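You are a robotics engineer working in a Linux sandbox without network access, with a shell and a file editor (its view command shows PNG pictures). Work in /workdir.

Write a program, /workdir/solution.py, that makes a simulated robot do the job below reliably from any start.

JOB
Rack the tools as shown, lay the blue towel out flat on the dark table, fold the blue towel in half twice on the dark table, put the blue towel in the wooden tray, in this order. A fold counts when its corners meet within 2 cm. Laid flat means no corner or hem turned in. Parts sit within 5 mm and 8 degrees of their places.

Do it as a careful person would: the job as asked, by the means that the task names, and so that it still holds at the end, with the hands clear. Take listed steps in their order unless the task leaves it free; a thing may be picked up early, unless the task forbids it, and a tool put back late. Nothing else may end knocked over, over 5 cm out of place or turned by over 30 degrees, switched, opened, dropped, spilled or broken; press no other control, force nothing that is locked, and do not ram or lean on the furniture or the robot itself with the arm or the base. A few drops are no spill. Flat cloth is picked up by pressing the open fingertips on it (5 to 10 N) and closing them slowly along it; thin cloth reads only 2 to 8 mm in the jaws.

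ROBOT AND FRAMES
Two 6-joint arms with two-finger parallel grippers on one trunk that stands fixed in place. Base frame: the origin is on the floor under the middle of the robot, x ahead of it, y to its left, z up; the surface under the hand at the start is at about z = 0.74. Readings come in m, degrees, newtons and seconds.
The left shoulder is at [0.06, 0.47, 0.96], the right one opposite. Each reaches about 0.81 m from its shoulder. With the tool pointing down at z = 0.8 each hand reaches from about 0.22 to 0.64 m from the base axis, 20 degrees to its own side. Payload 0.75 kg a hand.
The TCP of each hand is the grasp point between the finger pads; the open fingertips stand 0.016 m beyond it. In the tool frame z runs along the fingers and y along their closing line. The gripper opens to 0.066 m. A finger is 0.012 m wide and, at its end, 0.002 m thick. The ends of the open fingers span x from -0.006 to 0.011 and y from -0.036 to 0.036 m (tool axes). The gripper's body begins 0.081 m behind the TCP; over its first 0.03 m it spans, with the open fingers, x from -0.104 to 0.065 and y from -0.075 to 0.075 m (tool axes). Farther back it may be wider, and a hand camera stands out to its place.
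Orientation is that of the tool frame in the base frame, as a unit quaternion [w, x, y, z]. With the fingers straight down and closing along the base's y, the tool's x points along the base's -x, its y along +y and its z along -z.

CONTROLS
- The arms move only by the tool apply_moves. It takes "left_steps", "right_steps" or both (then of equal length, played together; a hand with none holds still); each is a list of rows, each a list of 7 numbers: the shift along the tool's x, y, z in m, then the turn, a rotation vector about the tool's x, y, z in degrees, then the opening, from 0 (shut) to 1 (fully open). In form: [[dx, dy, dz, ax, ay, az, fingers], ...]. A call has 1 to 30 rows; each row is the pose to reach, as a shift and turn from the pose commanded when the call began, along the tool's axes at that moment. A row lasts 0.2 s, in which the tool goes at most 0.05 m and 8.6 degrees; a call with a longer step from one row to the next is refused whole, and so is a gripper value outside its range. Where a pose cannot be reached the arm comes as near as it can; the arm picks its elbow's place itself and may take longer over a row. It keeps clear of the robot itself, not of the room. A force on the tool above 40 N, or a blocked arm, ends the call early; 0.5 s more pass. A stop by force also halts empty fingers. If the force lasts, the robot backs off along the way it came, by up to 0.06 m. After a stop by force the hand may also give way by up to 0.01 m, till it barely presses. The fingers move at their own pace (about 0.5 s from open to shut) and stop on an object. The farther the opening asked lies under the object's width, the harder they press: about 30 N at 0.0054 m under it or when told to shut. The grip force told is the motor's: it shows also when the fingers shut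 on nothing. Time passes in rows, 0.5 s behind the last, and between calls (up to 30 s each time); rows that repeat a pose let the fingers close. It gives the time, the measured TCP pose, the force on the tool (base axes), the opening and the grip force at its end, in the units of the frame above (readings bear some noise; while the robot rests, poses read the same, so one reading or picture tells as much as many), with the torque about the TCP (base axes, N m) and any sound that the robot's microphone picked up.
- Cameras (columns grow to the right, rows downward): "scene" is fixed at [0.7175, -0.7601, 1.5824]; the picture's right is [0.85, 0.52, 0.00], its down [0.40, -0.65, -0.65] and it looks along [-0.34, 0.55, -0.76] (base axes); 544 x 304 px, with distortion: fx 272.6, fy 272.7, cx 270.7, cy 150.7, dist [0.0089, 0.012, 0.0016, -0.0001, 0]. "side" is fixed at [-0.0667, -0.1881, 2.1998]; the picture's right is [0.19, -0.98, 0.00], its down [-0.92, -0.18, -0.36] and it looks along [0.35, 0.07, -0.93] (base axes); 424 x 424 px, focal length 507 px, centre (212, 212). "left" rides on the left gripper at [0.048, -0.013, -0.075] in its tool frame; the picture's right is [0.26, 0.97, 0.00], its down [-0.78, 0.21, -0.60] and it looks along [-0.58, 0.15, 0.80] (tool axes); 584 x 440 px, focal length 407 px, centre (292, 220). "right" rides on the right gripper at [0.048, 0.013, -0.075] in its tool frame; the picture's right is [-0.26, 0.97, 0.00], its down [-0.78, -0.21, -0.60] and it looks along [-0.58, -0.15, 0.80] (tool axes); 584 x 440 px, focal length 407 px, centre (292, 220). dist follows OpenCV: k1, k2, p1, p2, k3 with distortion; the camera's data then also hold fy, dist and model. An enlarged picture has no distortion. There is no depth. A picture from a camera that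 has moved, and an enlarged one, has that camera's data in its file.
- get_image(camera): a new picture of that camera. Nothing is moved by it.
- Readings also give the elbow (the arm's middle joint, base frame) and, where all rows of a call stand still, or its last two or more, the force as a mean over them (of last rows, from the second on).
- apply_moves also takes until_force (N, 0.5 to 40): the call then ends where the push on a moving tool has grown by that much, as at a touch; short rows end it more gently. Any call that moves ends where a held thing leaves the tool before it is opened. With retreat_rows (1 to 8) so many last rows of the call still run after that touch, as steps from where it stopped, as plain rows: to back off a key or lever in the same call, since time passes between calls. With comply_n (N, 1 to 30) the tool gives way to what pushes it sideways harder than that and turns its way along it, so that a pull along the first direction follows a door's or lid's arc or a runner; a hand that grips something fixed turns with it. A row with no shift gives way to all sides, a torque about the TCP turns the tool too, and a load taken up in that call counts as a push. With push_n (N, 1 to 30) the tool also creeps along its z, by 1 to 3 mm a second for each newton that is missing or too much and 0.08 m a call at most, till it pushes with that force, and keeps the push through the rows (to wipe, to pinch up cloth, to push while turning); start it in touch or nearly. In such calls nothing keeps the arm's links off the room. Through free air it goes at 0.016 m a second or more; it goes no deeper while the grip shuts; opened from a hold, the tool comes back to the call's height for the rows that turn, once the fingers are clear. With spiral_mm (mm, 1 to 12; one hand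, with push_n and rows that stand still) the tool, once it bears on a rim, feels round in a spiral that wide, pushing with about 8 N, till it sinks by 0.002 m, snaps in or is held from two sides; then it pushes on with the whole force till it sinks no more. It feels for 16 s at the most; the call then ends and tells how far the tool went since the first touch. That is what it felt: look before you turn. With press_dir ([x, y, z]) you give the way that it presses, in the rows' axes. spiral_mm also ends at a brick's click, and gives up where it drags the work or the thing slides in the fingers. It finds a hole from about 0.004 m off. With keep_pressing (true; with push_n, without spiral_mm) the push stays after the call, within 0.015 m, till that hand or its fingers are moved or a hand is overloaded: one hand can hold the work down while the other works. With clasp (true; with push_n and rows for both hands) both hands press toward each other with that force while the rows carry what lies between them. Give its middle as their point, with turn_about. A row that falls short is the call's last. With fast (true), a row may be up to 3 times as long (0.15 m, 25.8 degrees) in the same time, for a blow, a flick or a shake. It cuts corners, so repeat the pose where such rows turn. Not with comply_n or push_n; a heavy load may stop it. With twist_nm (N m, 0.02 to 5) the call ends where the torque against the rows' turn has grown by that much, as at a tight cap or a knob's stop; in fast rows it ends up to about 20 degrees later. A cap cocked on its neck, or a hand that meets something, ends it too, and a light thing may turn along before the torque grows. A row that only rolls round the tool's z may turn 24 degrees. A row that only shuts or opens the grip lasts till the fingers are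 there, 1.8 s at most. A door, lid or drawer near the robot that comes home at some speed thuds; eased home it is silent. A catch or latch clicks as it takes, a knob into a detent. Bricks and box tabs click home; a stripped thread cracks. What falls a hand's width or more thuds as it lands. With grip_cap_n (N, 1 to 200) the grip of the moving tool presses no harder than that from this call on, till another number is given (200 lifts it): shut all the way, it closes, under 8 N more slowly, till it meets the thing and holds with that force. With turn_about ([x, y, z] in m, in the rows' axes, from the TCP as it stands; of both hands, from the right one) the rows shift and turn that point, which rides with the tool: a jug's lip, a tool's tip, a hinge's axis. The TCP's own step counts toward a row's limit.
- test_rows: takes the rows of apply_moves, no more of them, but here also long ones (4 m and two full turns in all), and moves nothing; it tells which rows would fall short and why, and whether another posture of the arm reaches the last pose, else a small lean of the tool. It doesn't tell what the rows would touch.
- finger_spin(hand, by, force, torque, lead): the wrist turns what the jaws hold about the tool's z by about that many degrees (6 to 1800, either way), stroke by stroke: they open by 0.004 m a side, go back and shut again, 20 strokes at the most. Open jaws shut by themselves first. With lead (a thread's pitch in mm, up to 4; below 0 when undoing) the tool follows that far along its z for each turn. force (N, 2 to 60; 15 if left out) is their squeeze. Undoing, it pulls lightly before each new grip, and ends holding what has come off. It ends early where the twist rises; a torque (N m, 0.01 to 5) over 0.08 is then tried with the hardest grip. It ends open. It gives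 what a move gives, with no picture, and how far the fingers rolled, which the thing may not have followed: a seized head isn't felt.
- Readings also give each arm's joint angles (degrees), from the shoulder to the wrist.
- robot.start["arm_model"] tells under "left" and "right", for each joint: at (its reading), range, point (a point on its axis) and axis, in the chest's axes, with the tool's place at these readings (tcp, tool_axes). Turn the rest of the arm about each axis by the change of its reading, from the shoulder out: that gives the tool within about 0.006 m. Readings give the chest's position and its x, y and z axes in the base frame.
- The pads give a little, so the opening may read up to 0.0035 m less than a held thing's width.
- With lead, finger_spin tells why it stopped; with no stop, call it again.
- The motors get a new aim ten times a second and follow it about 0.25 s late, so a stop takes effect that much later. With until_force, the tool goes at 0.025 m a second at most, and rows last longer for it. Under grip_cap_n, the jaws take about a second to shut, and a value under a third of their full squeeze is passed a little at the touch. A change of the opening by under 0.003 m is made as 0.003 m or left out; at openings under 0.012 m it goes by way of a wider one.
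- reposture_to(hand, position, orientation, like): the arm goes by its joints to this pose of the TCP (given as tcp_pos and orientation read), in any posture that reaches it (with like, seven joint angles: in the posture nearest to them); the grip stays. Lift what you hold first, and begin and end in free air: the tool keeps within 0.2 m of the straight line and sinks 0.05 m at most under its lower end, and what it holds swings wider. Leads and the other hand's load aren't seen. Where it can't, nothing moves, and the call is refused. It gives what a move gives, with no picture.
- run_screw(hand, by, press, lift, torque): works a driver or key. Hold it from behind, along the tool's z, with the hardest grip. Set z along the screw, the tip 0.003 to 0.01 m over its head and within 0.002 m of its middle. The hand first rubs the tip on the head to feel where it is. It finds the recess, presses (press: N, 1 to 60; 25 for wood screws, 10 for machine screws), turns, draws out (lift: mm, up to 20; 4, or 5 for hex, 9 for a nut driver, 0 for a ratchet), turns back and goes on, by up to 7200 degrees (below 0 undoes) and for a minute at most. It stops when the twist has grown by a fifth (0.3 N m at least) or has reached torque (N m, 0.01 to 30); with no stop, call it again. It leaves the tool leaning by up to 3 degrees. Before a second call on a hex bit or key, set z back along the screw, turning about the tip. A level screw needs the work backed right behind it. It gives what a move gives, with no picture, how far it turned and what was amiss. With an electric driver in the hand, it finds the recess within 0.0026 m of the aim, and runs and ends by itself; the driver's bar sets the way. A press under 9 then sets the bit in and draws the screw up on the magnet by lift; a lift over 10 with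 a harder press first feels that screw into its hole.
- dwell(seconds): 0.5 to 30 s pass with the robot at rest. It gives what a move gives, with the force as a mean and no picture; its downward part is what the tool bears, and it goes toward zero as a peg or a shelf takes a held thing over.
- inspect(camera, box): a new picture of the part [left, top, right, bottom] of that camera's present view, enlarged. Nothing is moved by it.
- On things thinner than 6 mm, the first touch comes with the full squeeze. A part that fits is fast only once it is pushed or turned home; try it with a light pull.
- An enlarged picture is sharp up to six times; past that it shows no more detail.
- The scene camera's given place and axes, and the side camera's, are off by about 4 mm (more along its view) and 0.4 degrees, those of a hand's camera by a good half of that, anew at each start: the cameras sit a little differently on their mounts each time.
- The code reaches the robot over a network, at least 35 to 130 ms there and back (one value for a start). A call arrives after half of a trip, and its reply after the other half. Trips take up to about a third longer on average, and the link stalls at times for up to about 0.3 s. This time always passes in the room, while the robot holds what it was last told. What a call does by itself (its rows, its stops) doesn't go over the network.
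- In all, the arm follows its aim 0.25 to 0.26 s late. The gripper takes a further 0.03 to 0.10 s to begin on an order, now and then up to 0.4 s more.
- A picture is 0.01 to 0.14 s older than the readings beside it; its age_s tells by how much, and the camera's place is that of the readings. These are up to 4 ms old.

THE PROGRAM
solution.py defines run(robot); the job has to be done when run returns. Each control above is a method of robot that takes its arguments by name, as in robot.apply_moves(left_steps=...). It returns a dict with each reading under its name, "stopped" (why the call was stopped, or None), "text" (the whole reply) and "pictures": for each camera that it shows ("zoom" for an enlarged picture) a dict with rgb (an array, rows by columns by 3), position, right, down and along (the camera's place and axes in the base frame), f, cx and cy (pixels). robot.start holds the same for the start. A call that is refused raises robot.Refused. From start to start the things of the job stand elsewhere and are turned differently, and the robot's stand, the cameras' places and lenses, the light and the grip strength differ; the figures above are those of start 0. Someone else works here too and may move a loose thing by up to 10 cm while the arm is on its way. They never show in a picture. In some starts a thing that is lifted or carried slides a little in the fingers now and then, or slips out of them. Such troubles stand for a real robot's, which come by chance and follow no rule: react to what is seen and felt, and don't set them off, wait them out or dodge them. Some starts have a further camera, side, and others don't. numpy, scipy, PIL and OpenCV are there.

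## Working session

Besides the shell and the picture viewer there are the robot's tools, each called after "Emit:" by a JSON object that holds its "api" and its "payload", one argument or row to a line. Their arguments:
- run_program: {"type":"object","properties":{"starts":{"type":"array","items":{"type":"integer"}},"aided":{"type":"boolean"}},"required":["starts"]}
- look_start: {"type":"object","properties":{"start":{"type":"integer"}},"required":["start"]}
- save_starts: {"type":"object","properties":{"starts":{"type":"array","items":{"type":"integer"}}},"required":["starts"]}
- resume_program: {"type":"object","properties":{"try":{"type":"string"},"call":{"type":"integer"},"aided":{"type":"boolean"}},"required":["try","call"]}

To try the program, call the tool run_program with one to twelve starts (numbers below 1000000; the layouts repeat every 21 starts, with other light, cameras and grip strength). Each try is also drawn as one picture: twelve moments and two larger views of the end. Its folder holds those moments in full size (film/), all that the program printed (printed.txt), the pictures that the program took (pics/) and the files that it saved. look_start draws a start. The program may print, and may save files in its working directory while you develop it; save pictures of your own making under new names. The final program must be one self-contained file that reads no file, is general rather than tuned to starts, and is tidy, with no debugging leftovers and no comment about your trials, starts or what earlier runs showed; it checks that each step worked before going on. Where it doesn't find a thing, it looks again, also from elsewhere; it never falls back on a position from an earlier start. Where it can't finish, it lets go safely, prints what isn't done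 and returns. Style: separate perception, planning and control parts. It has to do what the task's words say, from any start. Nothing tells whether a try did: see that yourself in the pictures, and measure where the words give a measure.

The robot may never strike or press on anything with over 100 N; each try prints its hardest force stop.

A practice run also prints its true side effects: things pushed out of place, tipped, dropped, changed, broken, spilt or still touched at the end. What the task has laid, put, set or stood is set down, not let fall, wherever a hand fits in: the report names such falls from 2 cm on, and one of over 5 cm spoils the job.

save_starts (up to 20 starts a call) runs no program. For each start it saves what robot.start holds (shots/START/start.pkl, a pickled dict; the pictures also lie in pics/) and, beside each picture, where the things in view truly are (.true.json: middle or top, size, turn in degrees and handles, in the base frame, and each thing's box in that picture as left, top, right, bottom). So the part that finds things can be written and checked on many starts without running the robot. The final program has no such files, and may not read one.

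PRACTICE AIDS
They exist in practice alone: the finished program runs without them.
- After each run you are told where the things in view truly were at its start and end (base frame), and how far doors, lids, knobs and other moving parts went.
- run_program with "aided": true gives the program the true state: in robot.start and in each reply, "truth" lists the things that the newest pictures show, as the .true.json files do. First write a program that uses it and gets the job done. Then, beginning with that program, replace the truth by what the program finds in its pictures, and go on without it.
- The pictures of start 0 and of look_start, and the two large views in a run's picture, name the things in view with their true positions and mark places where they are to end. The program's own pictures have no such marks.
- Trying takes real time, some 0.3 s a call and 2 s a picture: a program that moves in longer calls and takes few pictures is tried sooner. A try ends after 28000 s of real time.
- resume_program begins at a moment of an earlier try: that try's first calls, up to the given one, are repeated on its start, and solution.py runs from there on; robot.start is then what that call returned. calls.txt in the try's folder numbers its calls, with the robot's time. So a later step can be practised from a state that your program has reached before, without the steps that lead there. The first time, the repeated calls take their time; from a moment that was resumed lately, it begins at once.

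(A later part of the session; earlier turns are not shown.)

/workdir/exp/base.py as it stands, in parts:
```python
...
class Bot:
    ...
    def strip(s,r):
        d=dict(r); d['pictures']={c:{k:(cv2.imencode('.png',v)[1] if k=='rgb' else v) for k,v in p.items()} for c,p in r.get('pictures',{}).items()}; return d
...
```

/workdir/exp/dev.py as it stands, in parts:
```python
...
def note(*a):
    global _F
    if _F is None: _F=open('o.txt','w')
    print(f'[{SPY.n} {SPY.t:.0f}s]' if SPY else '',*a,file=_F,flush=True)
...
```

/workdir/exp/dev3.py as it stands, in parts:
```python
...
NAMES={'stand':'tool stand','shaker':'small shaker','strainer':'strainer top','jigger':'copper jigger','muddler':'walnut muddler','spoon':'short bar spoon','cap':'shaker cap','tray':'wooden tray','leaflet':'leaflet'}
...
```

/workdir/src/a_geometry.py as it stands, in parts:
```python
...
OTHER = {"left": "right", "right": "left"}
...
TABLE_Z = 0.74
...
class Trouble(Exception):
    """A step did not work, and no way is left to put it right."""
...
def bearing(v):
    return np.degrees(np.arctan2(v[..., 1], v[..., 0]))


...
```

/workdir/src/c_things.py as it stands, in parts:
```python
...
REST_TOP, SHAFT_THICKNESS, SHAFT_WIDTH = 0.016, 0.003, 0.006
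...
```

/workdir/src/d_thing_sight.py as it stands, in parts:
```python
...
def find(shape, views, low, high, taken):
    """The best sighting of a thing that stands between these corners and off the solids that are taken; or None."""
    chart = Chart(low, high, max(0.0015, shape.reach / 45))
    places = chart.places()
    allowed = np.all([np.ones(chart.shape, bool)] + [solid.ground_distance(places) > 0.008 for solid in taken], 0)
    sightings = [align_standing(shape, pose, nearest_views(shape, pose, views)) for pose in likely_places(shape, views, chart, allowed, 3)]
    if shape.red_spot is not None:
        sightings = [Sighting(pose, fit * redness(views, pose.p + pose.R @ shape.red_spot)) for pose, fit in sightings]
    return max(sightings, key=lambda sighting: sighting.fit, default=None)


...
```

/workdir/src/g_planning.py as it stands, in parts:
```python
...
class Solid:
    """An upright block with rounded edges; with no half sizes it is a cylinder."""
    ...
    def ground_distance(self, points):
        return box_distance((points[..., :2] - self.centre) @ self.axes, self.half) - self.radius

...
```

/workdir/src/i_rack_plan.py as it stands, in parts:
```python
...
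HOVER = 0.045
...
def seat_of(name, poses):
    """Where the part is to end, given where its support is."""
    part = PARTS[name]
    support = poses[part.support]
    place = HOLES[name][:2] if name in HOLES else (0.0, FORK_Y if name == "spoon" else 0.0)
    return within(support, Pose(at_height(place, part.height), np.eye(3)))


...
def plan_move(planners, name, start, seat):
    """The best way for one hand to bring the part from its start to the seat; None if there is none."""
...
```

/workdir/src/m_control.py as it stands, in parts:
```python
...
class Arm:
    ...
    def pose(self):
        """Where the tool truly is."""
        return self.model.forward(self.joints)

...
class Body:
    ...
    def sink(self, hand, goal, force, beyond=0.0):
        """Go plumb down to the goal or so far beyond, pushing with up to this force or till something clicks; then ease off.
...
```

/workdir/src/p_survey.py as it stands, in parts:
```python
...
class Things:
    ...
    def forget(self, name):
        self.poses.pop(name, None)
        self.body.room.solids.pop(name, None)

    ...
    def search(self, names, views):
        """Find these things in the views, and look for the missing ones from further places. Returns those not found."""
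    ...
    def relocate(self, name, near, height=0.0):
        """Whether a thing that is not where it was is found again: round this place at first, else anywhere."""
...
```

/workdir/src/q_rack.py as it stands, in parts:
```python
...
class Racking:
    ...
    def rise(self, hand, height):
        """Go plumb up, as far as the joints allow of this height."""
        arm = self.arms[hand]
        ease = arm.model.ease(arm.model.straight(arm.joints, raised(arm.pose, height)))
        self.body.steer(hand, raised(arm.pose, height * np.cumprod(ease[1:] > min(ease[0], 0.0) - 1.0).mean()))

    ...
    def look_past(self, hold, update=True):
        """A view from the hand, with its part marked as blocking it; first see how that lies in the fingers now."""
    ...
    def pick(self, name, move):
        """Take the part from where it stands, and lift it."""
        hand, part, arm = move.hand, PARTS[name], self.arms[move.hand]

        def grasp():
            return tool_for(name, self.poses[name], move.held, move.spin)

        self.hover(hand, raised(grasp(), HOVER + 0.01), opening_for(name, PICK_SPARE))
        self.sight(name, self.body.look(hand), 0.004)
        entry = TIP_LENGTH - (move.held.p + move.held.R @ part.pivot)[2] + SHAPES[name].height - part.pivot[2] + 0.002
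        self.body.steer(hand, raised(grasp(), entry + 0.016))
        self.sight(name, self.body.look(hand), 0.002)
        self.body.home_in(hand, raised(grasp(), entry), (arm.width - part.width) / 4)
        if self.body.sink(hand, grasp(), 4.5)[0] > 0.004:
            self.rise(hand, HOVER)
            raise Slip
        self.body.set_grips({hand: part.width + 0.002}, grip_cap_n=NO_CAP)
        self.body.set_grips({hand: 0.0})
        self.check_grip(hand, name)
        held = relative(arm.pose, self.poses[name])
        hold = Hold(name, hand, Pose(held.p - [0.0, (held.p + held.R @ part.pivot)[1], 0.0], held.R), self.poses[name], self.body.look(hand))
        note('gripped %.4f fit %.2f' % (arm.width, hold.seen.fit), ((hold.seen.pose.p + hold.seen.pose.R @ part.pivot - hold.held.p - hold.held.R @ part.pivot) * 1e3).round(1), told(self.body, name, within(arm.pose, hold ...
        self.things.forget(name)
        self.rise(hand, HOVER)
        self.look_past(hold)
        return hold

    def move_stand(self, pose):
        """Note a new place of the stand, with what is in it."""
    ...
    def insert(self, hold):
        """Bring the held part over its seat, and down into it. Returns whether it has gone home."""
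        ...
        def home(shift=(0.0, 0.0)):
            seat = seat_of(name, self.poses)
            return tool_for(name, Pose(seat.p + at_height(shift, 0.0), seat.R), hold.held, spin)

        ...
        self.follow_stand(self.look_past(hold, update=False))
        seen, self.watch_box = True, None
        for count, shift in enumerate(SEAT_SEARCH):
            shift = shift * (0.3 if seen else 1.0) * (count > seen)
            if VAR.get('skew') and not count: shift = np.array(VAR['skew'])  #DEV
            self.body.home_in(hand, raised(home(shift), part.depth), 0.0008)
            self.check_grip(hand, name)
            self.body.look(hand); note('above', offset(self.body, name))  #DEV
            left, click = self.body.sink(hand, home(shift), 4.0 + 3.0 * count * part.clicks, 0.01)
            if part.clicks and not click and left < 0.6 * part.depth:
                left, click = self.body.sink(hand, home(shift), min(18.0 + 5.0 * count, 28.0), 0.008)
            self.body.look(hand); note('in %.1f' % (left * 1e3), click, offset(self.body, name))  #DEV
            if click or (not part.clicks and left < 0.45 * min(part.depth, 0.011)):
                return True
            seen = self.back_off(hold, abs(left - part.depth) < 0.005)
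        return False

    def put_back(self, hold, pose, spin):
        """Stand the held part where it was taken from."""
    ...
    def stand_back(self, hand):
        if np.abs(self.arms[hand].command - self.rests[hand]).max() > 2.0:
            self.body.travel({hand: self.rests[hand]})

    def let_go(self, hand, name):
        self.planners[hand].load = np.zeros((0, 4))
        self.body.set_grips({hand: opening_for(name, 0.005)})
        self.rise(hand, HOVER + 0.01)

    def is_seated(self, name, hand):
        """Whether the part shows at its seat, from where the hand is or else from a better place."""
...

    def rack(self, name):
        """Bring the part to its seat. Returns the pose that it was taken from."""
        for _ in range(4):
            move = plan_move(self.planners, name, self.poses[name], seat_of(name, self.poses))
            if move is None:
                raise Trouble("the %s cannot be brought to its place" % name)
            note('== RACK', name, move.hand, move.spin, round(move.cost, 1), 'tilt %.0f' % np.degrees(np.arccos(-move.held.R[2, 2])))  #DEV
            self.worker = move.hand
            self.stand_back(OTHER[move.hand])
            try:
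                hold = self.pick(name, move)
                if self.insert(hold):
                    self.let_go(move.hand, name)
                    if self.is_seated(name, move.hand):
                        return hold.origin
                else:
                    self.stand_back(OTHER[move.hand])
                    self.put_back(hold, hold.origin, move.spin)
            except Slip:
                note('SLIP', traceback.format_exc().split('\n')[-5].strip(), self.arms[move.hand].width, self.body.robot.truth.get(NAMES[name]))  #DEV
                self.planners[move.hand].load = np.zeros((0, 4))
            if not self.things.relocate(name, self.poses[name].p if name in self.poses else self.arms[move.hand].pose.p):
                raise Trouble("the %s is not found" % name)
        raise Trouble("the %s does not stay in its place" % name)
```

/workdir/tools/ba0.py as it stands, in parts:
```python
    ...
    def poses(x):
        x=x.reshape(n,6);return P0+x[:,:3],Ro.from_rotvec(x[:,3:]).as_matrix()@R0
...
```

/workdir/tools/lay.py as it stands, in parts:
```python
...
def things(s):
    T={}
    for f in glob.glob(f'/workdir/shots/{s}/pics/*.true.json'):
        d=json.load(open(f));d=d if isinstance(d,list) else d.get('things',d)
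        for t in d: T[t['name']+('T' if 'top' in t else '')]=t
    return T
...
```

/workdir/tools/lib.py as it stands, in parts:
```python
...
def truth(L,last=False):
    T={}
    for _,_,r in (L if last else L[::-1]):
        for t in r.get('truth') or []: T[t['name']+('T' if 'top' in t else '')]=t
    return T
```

View /workdir/view/a.png

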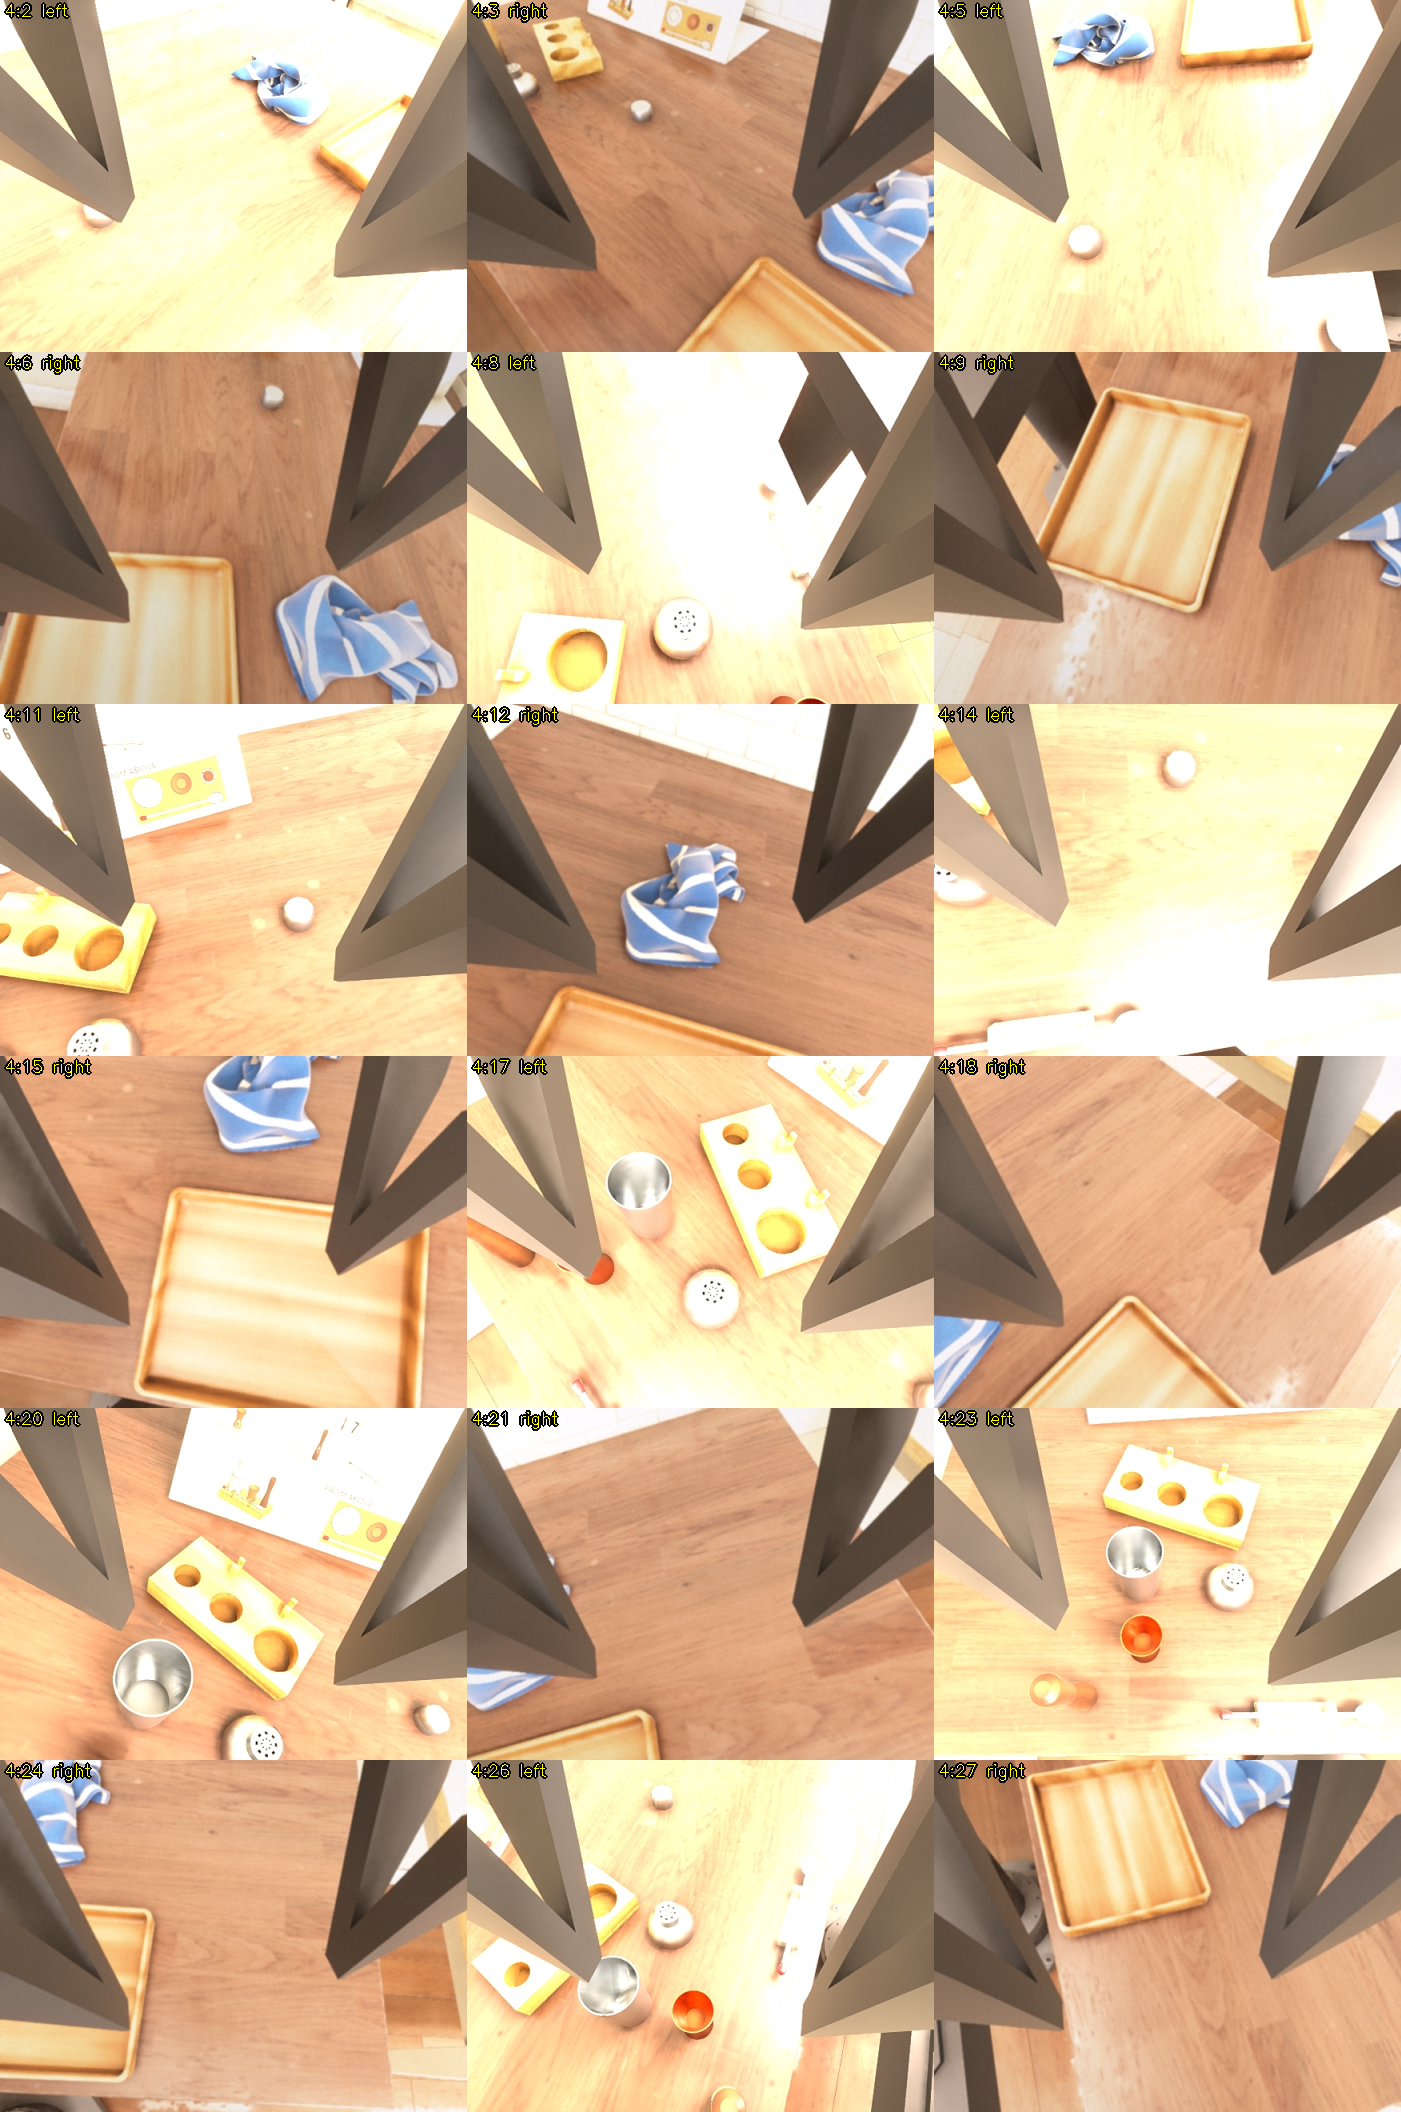

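```bash
cd /workdir; python - <<'E'
s=open('src/d_thing_sight.py').read()
s=s.replace("[solid.ground_distance(places) > 0.008 for solid in taken], 0)","[solid.ground_distance(places) > 0.008 + 0.014 * (shape.red_spot is not None) for solid in taken], 0)")
open('src/d_thing_sight.py','w').write(s)
s=open('src/q_rack.py').read()
a=s.index('    def rack(self, name):')
s=s[:a]+'''    def try_move(self, name, move):
        """Whether the part is in its seat after this move."""
        note('== RACK', name, move.hand, move.spin, round(move.cost, 1), 'tilt %.0f' % np.degrees(np.arccos(-move.held.R[2, 2])))  #DEV
        self.worker = move.hand
        self.stand_back(OTHER[move.hand])
        try:
            hold = self.pick(name, move)
            if self.insert(hold):
                self.let_go(move.hand, name)
                return self.is_seated(name, move.hand)
            self.stand_back(OTHER[move.hand])
            self.put_back(hold, hold.origin, move.spin)
        except Slip:
            note('SLIP', traceback.format_exc().split('\\n')[-5].strip(), self.arms[move.hand].width, self.body.robot.truth.get(NAMES[name]))  #DEV
            self.planners[move.hand].load = np.zeros((0, 4))
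        return False

    def rack(self, name):
        """Bring the part to its seat."""
        for _ in range(5):
            if name not in self.poses and self.things.search([name], []):
                raise Trouble("the %s is not found" % name)
            move = plan_move(self.planners, name, self.poses[name], seat_of(name, self.poses))
            if move and self.try_move(name, move):
                return
            self.things.relocate(name, self.poses[name].p if name in self.poses else self.arms[move.hand].pose.p)
        raise Trouble("the %s cannot be brought to its place" % name)

'''
s=s.replace('''        self.things.forget(name)
        self.rise(hand, HOVER)
        self.look_past(hold)
''','''        self.things.forget(name)
        if name == "spoon":
            self.body.room.solids.setdefault("spoon rest", [Solid(hold.origin.p, TABLE_Z + REST_TOP, (0.05, 0.016), bearing(hold.origin.R[:, 0]))])
        self.rise(hand, HOVER)
        self.look_past(hold)
''')
s=s.replace("left, click = self.body.sink(hand, home(shift), 4.0 + 3.0 * count * part.clicks, 0.01)","left, click = self.body.sink(hand, home(shift), 4.0 + 3.0 * count * part.clicks + 2.0 * (part.free_axis != 2), 0.01)")
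open('src/q_rack.py','w').write(s)
E
cat src/r_towel.py
```

```text
# ======================================================================================
# Control: the towel
# ======================================================================================

class TowelWork:
    """Spreads, folds and puts away the towel."""

    def __init__(self, body, place):
        self.body, self.arms, self.planners, self.room = body, body.arms, body.planners, body.room
        self.place = place
        self.inner = {}
        self.misses = []

    def holds(self, hand):
        return self.arms[hand].grip == 0 and self.arms[hand].width > 0.001

    def park(self, *hands):
        goals = {}
        for hand in hands:
            model, place = self.body.models[hand], np.array([0.36, SIDE[hand] * 0.34, 1.06])
            goals[hand] = model.inverse(Pose(place, attitude(model.heading(place), 10.0)))
        self.body.travel({hand: goal for hand, goal in goals.items() if np.abs(goal - self.arms[hand].command).max() > 1.0})

    def view_from_above(self, hand, place, distance, avoid=()):
        spot = at_height(place, TABLE_Z)
        goal = self.planners[hand].viewpoint(spot, distance, 10.0, avoid=avoid)
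        if goal is None:
            return None
        self.body.travel({hand: goal}, hold=2, grips={hand: MAX_OPENING})
        return self.body.look(hand)

    def map_towel(self, hands=HANDS, least=2):
        """Look at the towel from above till its whole outline is seen."""
        views, target = [], self.place
        for _ in range(5):
            hand = min(hands, key=lambda h: length(target - self.body.models[h].shoulder[:2]) + 0.1 * sum(v.model.hand == h for v in views))
            if OTHER[hand] in hands and length(self.arms[OTHER[hand]].pose.p[:2] - target) < 0.25:
                self.park(OTHER[hand])
            view = self.view_from_above(hand, target, 0.40, [v.pose.p for v in views])
            if view is None:
                break
            views.append(view)
            towel = TowelMap(views)
            if not towel.found:
                continue
            self.place, unseen = towel.centre, towel.unseen_rim()
            if len(unseen) < 10 and len(views) >= least:
                break
            target = towel.centre if len(unseen) < 10 else (towel.centre + unseen[np.argmax(length(unseen - towel.centre))]) / 2
        towel = TowelMap(views)
        note('MAP area %.3f misfit %.4f' % (towel.area / TOWEL_LONG / TOWEL_SHORT, towel.misfit(towel.rectangle().size)), towel.rectangle().size, [round(c.flaw, 1) for c in towel.corners()], corners(self.body.robot))  #DEV
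        return towel

    def work_fingers(self, hands, openings, force, inward, **how):
        """Take the pressing fingers through these openings while the hands go so far toward their inner fingers."""
        first = self.arms[next(iter(hands))].grip
        t = (openings - first) / (openings[-1] - first + 1e-9)
        quiver = np.outer(np.arange(len(t)) % 2, np.eye(6)[5]) * 0.6 * (inward == 0)
        rows = {hand: resampled(self.arms[hand].model.straight(self.arms[hand].command, self.aim_inward(hand, inward)), t) + quiver for hand in hands}
        self.body.play(rows, dict.fromkeys(hands, openings), **self.body.pushing(hands, force), **how)

    def inward(self, hand):
        return self.inner[hand] * unit(self.arms[hand].aim.R[:2, 1])

    def aim_inward(self, hand, distance):
        return Pose(self.arms[hand].aim.p + at_height(distance * self.inward(hand), 0.0), self.arms[hand].aim.R)

    def close_on_cloth(self, targets, force, anchored, opening=PINCH_OPENING):
        """From just above the targets: press the open fingertips on the cloth and close them slowly along it."""
        for height in (0.01, -0.001):
            self.body.settle({hand: raised(t, height) for hand, t in targets.items()}, grips=dict.fromkeys(targets, opening))
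        self.body.press(targets, force, 4)
        for hand in targets: show(self.body, hand, 'pressed %s' % (self.arms[hand].pose.p - targets[hand].p))  #DEV
        self.work_fingers(targets, np.append(np.linspace(opening, 0.0, 9)[1:], [0.0] * 3), force, anchored * opening / 2, grip_cap_n=CLOTH_SQUEEZE)
        for cap in (0.8 * CLOTH_SQUEEZE, CLOTH_SQUEEZE):
            weak = [hand for hand in targets if self.holds(hand) and self.arms[hand].squeeze < 0.5 * CLOTH_SQUEEZE]
            if weak:
                self.body.set_grips(dict.fromkeys(weak, 0.0), grip_cap_n=cap)
        note('pinched', *['%s %.1f/%.0f' % (h, self.arms[h].width * 1e3, self.arms[h].squeeze) for h in targets])  #DEV

    def hover(self, pinches):
        """Bring the open hands over their pinches; returns the tool poses on the cloth."""
        if pinches is None:
            note('no pinch plan')  #DEV
            raise Slip
        targets = {hand: self.body.models[hand].forward(pinch.posture) for hand, pinch in pinches.items()}
        self.inner.update({hand: pinch.inner for hand, pinch in pinches.items()})
        close = len(targets) == 2 and length(targets["left"].p - targets["right"].p) < 0.2
        for back, aside, height in [(0.02, 0.08, 0.09)] * bool(close) + [(0.0, 0.0, 0.06)]:
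            self.body.travel({hand: self.body.models[hand].inverse(Pose(t.p + [-back, aside * SIDE[hand], height], t.R)) for hand, t in targets.items()},
                             hold=1, grips=dict.fromkeys(pinches, PINCH_OPENING), gap=0.02)
        return targets

    def pinch(self, targets, anchored=False):
        """Pinch the cloth below the hands; a hand that gets none of it tries again, with more weight on one finger."""
        self.body.settle({hand: raised(t, 0.028) for hand, t in targets.items()})
        for force, lean in ((8.0, 0.0), (10.0, 1.0), (10.0, -1.0)):
            self.close_on_cloth({hand: Pose(t.p, t.R @ turn(0, lean)) for hand, t in targets.items()}, force, anchored)
            for hand in targets: self.body.look(hand)  #DEV
            targets = {hand: t for hand, t in targets.items() if not self.holds(hand)}
            if not targets:
                return
            self.open_on_cloth(targets, anchored * PINCH_OPENING / 2)
            self.body.lift(targets, 0.04)
        self.misses += [t.p[:2] for t in targets.values()]
        raise Slip

    def plan(self, places, **how):
        busy = any(self.holds(hand) for hand in HANDS if hand not in places)
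        return plan_pinches(self.planners, places, other=None if busy else False, **how)

    def pinch_corner(self, hand, corner, later_turn=0.0):
        self.pinch(self.hover(self.plan({hand: (corner.place + GRIP_MIDDLE * corner.inward, corner.inward, 0.0, later_turn)})))

    def lower(self, hands, height, shift=np.zeros(2), floor=CLOTH_Z):
        """Bring the fingertips down to this height over the floor."""
        self.body.settle({hand: tool_at(at_height(self.arms[hand].fingertip[:2] + shift, floor + height), self.arms[hand].pose.R) for hand in hands})

    def open_on_cloth(self, hands, outward):
        """Opened while they press and go so far outward, the fingers pull their pleat smooth again."""
        self.work_fingers(hands, np.append(np.linspace(0.012, PINCH_OPENING, 7), PINCH_OPENING), 5.0, -outward, grip_cap_n=NO_CAP)

    def let_go(self, hands):
        """Open the fingers and draw them up."""
        self.body.set_grips(dict.fromkeys(hands, 0.025), grip_cap_n=NO_CAP)
        self.body.lift(hands, 0.09)

    def land_corners(self):
        """Come down inward, so that the free tips trail and lie outward; then smooth the corners and let go."""
        for height, inward in ((0.012, 0.016), (-0.001, 0.002)):
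            self.body.settle({hand: tool_at(at_height(arm.fingertip[:2] + inward * self.inward(hand), CLOTH_Z + height), arm.pose.R)
                              for hand, arm in self.arms.items()})
        self.body.press(HANDS, 5.0, 3)
        note('laid', corners(self.body.robot) if self.body.look('scene') else 0, [(self.arms[h].fingertip[:2] * 1e3).round() for h in HANDS])  #DEV
        self.open_on_cloth(HANDS, PINCH_OPENING / 2 + 0.018)
        self.body.lift(HANDS, 0.09)

    def yaws(self, turned=0.0):
        return {hand: yaw_of(arm.aim.R) + turned for hand, arm in self.arms.items()}

    def carry(self, middle, z, apart, yaws, speed=0.15, hold=0, upright=False):
        """Bring the hands either side of the middle, so far apart from right to left; their distance changes evenly."""
        goals = plan_holds(self.planners, {hand: at_height(middle + SIDE[hand] * apart / 2, z) for hand in yaws}, yaws, upright)
        paths = {hand: self.body.models[hand].glide(self.arms[hand].command, goal) for hand, goal in goals.items()}
        if len(goals) == 2:
            t = np.linspace(0.0, 1.0, PATH_POINTS)[:, None]
            tools = {hand: self.body.models[hand].forward(paths[hand]) for hand in HANDS}
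            left, right = (tools[hand].p + tools[hand].R @ FINGERTIP for hand in HANDS)
            span = unit(left - right) * ((1 - t) * length(left[0] - right[0]) + t * length(apart))
            paths = {hand: self.body.models[hand].glide(paths[hand][0], goals[hand], (left + right + SIDE[hand] * span) / 2 - tools[hand].R @ FINGERTIP)
                     for hand in HANDS}
        self.body.follow(paths, speed, hold)
        if not all(self.holds(hand) for hand in goals):
            note('LOST')  #DEV
            raise Slip

    def lay(self, yaws, end, way, drop, apart=np.zeros(2), run_in=0.06, floor=CLOTH_Z, wipe=False, corners_held=False):
        """Let the cloth hang by its drop, then draw it down along the way so that the hands stop about the end."""
        hands = sorted(yaws)
        tips = np.array([self.arms[hand].fingertip[:2] for hand in hands])
        start = end - (drop + run_in) * way
        stations = [(start, drop + 0.06, apart), (start + 0.2 * run_in * way, drop + 0.005, apart), (end - drop * way, drop - 0.02, apart)]
        if wipe:
            start, abreast = end - way * (end[0] - BEFORE_TABLE) / way[0], np.array([0.0, length(apart)])
            height = min(drop - 0.05, length(end - start) - 0.11)
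            stations = [(start, drop + 0.08, abreast), (start, height, abreast), (end - (height + 0.025) * way, height, apart)]
        span = unit(tips[0] - tips[-1]) * min(length(tips[0] - tips[-1]), length(apart))
        for height, speed in ((0.05, 0.1), (drop + 0.09, 0.18)):
            self.carry(tips.mean(0), floor + height, span, {hand: self.yaws()[hand] for hand in hands}, speed)
        for n, (middle, height, span) in enumerate(stations):
            turned = wrap(bearing(span) - bearing(apart))
            self.carry(middle, floor + height, span, {hand: yaw + turned for hand, yaw in yaws.items()}, 0.12 if n else 0.15, hold=0 if n else 3)
            if n == 0: note('hung', corners(self.body.robot) if self.body.look('scene') else 0)  #DEV
        if corners_held:
            self.carry(end - 0.01 * way, floor + 0.04, apart, yaws, 0.10, upright=True)
            return
        self.carry(end - 0.02 * way, floor + 0.025, apart, yaws, 0.10, upright=True)
        self.lower(hands, 0.007, 0.02 * way, floor)
        note('down', corners(self.body.robot) if self.body.look('scene') else 0, [(self.arms[h].fingertip[:2] * 1e3).round() for h in hands])  #DEV

    def set_down(self, centre):
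        """Put on the table whatever the hands still hold, and open them."""
        idle = [hand for hand in HANDS if not self.holds(hand)]
        for hand in idle:
            if self.arms[hand].grip == 0 or self.arms[hand].fingertip[2] < TABLE_Z + 0.03:
                self.let_go([hand])
        for hand in HANDS:
            arm = self.arms[hand]
            if self.holds(hand) and arm.fingertip[2] > TABLE_Z + 0.08:
                self.park(*idle)
                with suppress(Slip):
                    for z in (max(arm.fingertip[2], TABLE_Z + 0.40), TABLE_Z + 0.04):
                        self.carry(centre + [0.03, 0.05 * SIDE[hand]], z, np.zeros(2), {hand: self.yaws()[hand]})
            if arm.grip == 0:
                self.let_go([hand])

    def pick_heap(self, towel):
        """Pinch an outer tip of the heap with the right hand."""
        rim = towel.outline[::6]
        share, inward, _ = towel.around(rim)
        places = rim + 0.04 * inward
        cost = 12.0 * share + sum(2.0 * (length(places - miss) < 0.04) for miss in self.misses)
        found = self.plan({"right": (places, inward, cost)})
        if found is None:
            raise Trouble("the towel is out of reach")
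        self.park("left")
        self.pinch(self.hover(found))

    def hang_and_draw(self, tip, way):
        """Let the towel hang from the right hand, then draw it over the table's edge so that its lowest tip trails."""
        arm, none = self.arms["right"], np.zeros(2)
        shoulder, here = arm.model.shoulder[:2], arm.fingertip[:2]
        entry = tip - way * (tip[0] - BEFORE_TABLE) / way[0]
        self.carry(shoulder + unit(here - shoulder) * min(length(here - shoulder), 0.58), 1.20, none, {"right": self.yaws()["right"]}, 0.2)
        for place, z in ((entry, 1.19), (entry, 1.04), (tip + 0.06 * way, 1.04), (tip + 0.38 * way, 0.775)):
            self.carry(place, z, none, {"right": bearing(way) + 90.0 * np.sign(self.inner["right"])}, 0.18)
        self.lower(["right"], 0.006, 0.015 * way)

    def trailing_corner(self, target, way):
        """The far end of the towel that the right hand has drawn out, as the left hand's camera shows it."""
        views = []
        for _ in range(3):
            views.append(self.view_from_above("left", target, 0.30, [v.pose.p for v in views]))
            if views[-1] is None:
                break
            towel = TowelMap(views)
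            if not towel.found:
                target = target + 0.08 * way
                continue
            target = towel.outline[np.argmax(length(towel.outline - self.arms["right"].fingertip[:2]))]
            tip = towel.tip_near(target, 0.02)
            if tip is not None:
                return towel.corner(tip)
        raise Slip

    def hold_two_points(self, towel):
        """Draw the towel out by tip after tip till a true corner trails, and take that with the left hand as well."""
        tip, way = plan_lane(self.planners, self.room)
        self.pick_heap(towel)
        for worst in (2.8, 3.5, np.inf):
            self.hang_and_draw(tip, way)
            corner = self.trailing_corner(tip + 0.03 * way, way)
            reach = length(corner.place - self.arms["right"].fingertip[:2])
            note('tip', corner, reach, corners(self.body.robot))  #DEV
            if reach > 0.29 and corner.flaw < worst:
                self.pinch_corner("left", corner, wrap(-90.0 - bearing(corner.inward)))
                return corner
            self.let_go(["right"])
            self.park("left")
            self.pinch_corner("right", corner)
        raise Slip

    def wing_corner(self, expected):
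        """The true corner near this place whose long edge runs to the left hand."""
        views, held = [], self.arms["left"].fingertip[:2]
        for _ in range(2):
            views.append(self.view_from_above("right", expected, 0.30, [v.pose.p for v in views]))
            towel = views[-1] and TowelMap(views)
            if not (towel and towel.found):
                break
            note('wing', towel.corners(), expected, corners(self.body.robot))  #DEV
            for corner in sorted(towel.corners(), key=lambda c: c.flaw):
                if corner.flaw < 1.6 and length(corner.place - held) > 0.26 and corner.long_edge @ unit(held - corner.place) > 0.85:
                    return corner
        raise Slip

    def open_out(self, towel, centre, way):
        """Lay the towel doubled between two far points, take both ends of a long edge and lay it again from those."""
        corner = self.hold_two_points(towel)
        sideways = across(way)
        handed = np.sign(across(corner.inward) @ corner.long_edge)
        trailing = handed * way  # the wing with the long edge falls on this side, on top of the other
        line = (self.arms["right"].fingertip - self.arms["left"].fingertip)[:2]
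        slant = np.clip(handed * wrap(bearing(corner.long_edge) - bearing(line)), 10.0, 45.0)
        edge_yaw = self.yaws()["left"] + wrap(bearing(-sideways) - bearing(corner.long_edge))
        yaws = {"left": edge_yaw + handed * slant, "right": bearing(sideways) - 90.0 * np.sign(self.inner["right"])}
        span = min(length(line) + 0.012, TOWEL_DIAGONAL - 2 * GRIP_DEPTH)
        self.lay(yaws, centre - 0.10 * trailing, -trailing, 0.21, span * sideways, wipe=handed < 0)
        self.let_go(["right"])
        wing = self.wing_corner(self.arms["left"].fingertip[:2] + 0.32 * direction(bearing(-sideways) + handed * slant))
        turned = wrap(bearing(sideways) - bearing(wing.long_edge))
        self.pinch_corner("right", wing, turned)
        self.lay_flat({"left": edge_yaw, "right": self.yaws(turned)["right"]}, centre, trailing, TOWEL_LONG)

    def lay_flat(self, yaws, centre, way, hem):
        """Lay the towel down from the two hands that hold this length of a long edge."""
        drop = np.hypot(TOWEL_SHORT - GRIP_INSET, TOWEL_LONG - hem)
        apart = (hem - 2 * GRIP_INSET) * across(way) * np.sign(way[0])
        self.lay(yaws, centre + (drop - TOWEL_SHORT / 2) * way, way, drop, apart, wipe=way[0] > 0, corners_held=True)
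        self.land_corners()

    def lay_again(self, towel, centre, way):
        """Take the best open stretch of a long edge by its ends, and lay the towel down from it with the same face up.

        Returns False if there is no such stretch within reach.
        """
        hems = [hem for hem in towel.hems() if hem.length > 0.25]
        note('hems', [(h.length, [(e.place, e.flaw) for e in h.ends]) for h in hems])  #DEV
        for hem in sorted(hems, key=lambda h: 0.02 * sum(end.flaw for end in h.ends) - min(h.length, TOWEL_LONG)):
            ends = dict(zip(HANDS, sorted(hem.ends, key=lambda end: -end.place @ across(way))))
            turns = {hand: wrap(bearing(-SIDE[hand] * across(way)) - bearing(end.long_edge)) for hand, end in ends.items()}
            found = self.plan({hand: (end.place + GRIP_MIDDLE * end.inward, end.inward, 0.0, turns[hand]) for hand, end in ends.items()}, anchored=True)
            if found is None:
                continue
            self.pinch(self.hover(found), anchored=True)
            forward = np.sign(across(ends["left"].long_edge) @ -ends["left"].inward)
            self.lay_flat({hand: self.yaws(turns[hand])[hand] for hand in HANDS}, centre, forward * way, min(hem.length, TOWEL_LONG))
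            return True
        return False

    def spread(self, centre, way):
        """Work the towel till it lies flat, and return its map."""
        relaid_at, shortfall = 0.0, 0.015
        for _ in range(12):
            towel = self.map_towel()
            if towel.is_flat(shortfall):
                return towel
            share = towel.area / (TOWEL_LONG * TOWEL_SHORT)
            shortfall = min(shortfall + 0.005 * (share > 0.96), 0.025)
            hopeful = share > 0.9 or share > max(0.55, relaid_at + 0.03)
            with suppress(Slip):
                relaid_at = share
                if not (hopeful and self.lay_again(towel, centre, way)):
                    relaid_at = 0.0
                    self.open_out(towel, centre, way)
            self.set_down(centre)
            self.place = centre
        raise Trouble("the towel does not come to lie flat")

    def hover_over_line(self, ends, way):
        """Bring a hand over each end of a line, to pinch along the way; returns the targets and the span from right to left."""
        plans = [(self.plan({"left": (left, way), "right": (right, way)}, slack=0.0), left - right) for left, right in (ends, ends[::-1])]
        found, apart = min(plans, key=lambda plan: sum(pinch.cost for pinch in plan[0].values()) if plan[0] else np.inf)
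        return self.hover(found), apart

    def lay_doubled(self, size, apart, centre, onward):
        """Draw down cloth of this length that hangs by its middle line, so that its halves lie on each other."""
        note('gathered', corners(self.body.robot), spread_of(self.body.robot))  #DEV
        drop = (size - PINCH_OPENING) / 2
        yaws = self.yaws(wrap(bearing(across(onward)) - bearing(apart)))
        self.lay(yaws, centre + (drop - size / 4) * onward, onward, drop, length(apart) * across(onward), wipe=True)
        self.let_go(HANDS)

    def fold_sheet(self, towel, centre, onward):
        """Fold the flat towel lengthwise; its middle stripe guides the pinches."""
        box = towel.rectangle()
        along, way = box.axes
        targets, apart = self.hover_over_line([towel.middle_line(box.centre + side * (box.size[0] / 2 - 0.025) * along, way) for side in (1, -1)], way)
        bias = towel.middle_from_stripe(way)
        for hand, target in targets.items():
            step = way_to_stripe([self.body.look(hand)], (target.p + target.R @ FINGERTIP)[:2], way)
            note('stripe', hand, step, bias)  #DEV
            if step is not None:
                targets[hand] = Pose(target.p + at_height((step + bias) * way, 0.0), target.R)
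        self.pinch(targets)
        self.lay_doubled(box.size[1], apart, centre, onward)

    def fold_strip(self, towel, open_side, centre):
        """Fold the strip across. The hand at its closed edge raises a ridge of both layers, which the other then takes."""
        box = towel.rectangle()
        way, outward = box.axes[0], box.axes[1] * np.sign(box.axes[1] @ open_side)
        ends = [towel.middle_line(box.centre + step * outward, way) for step in (box.size[1] / 2 - 0.028, 0.015 - box.size[1] / 2)]
        targets, apart = self.hover_over_line(ends, way)
        second, first = HANDS if apart @ outward > 0 else HANDS[::-1]
        self.body.settle({second: raised(targets[second], 0.04)})
        self.pinch({first: targets[first]})
        if VAR.get('lift'): self.lower([first], VAR['lift'])  #DEV
        self.body.look(second); note('first', corners(self.body.robot))  #DEV
        self.close_on_cloth({second: targets[second]}, VAR.get('F', 8.0), False, VAR.get('open', PINCH_OPENING))
        self.body.look(second)  #DEV
        self.lay_doubled(box.size[0], apart, centre, direction(0.0))

    def into_tray(self, towel, tray):
        """Take the folded towel by its last fold and draw it over the tray's rim."""
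        box = towel.rectangle()
        outward = box.axes[0] * np.sign(box.axes[0][0])
        edge = towel.middle_line(box.centre + (box.size[0] / 2 - 0.03) * outward, across(outward)) + 0.03 * outward
        self.park("left")
        self.pinch(self.hover(self.plan({"right": (edge - 0.02 * outward, -outward)}, slack=0.0, anchored=True)), anchored=True)
        arm, drop, none = self.arms["right"], TOWEL_LONG / 2 - 0.025, np.zeros(2)
        yaw = min((bearing(tray.axes[0]) + side for side in (-90.0, 90.0)), key=lambda yaw: abs(wrap(yaw - arm.model.heading(tray.centre))))
        way = tray.axes[0] * np.sign(tray.axes[0][1])
        rim = tray.centre - 0.12 * way
        for height in (0.05, drop + 0.10):
            self.carry(arm.fingertip[:2] - 0.3 * min(height, 0.1) * outward, TABLE_Z + height, none, {"right": self.yaws()["right"]})
        for along, height in ((-0.04, drop + 0.09), (-0.04, drop + 0.015), (0.10, 0.09), (0.18, 0.035)):
            self.carry(rim + along * way, TABLE_Z + height, none, {"right": yaw}, hold=2 * (along < 0))
            note('tray', corners(self.body.robot) if self.body.look('scene') else 0)  #DEV
        self.lower(["right"], 0.008, 0.01 * way, TABLE_Z + 0.008)
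        self.let_go(["right"])
```

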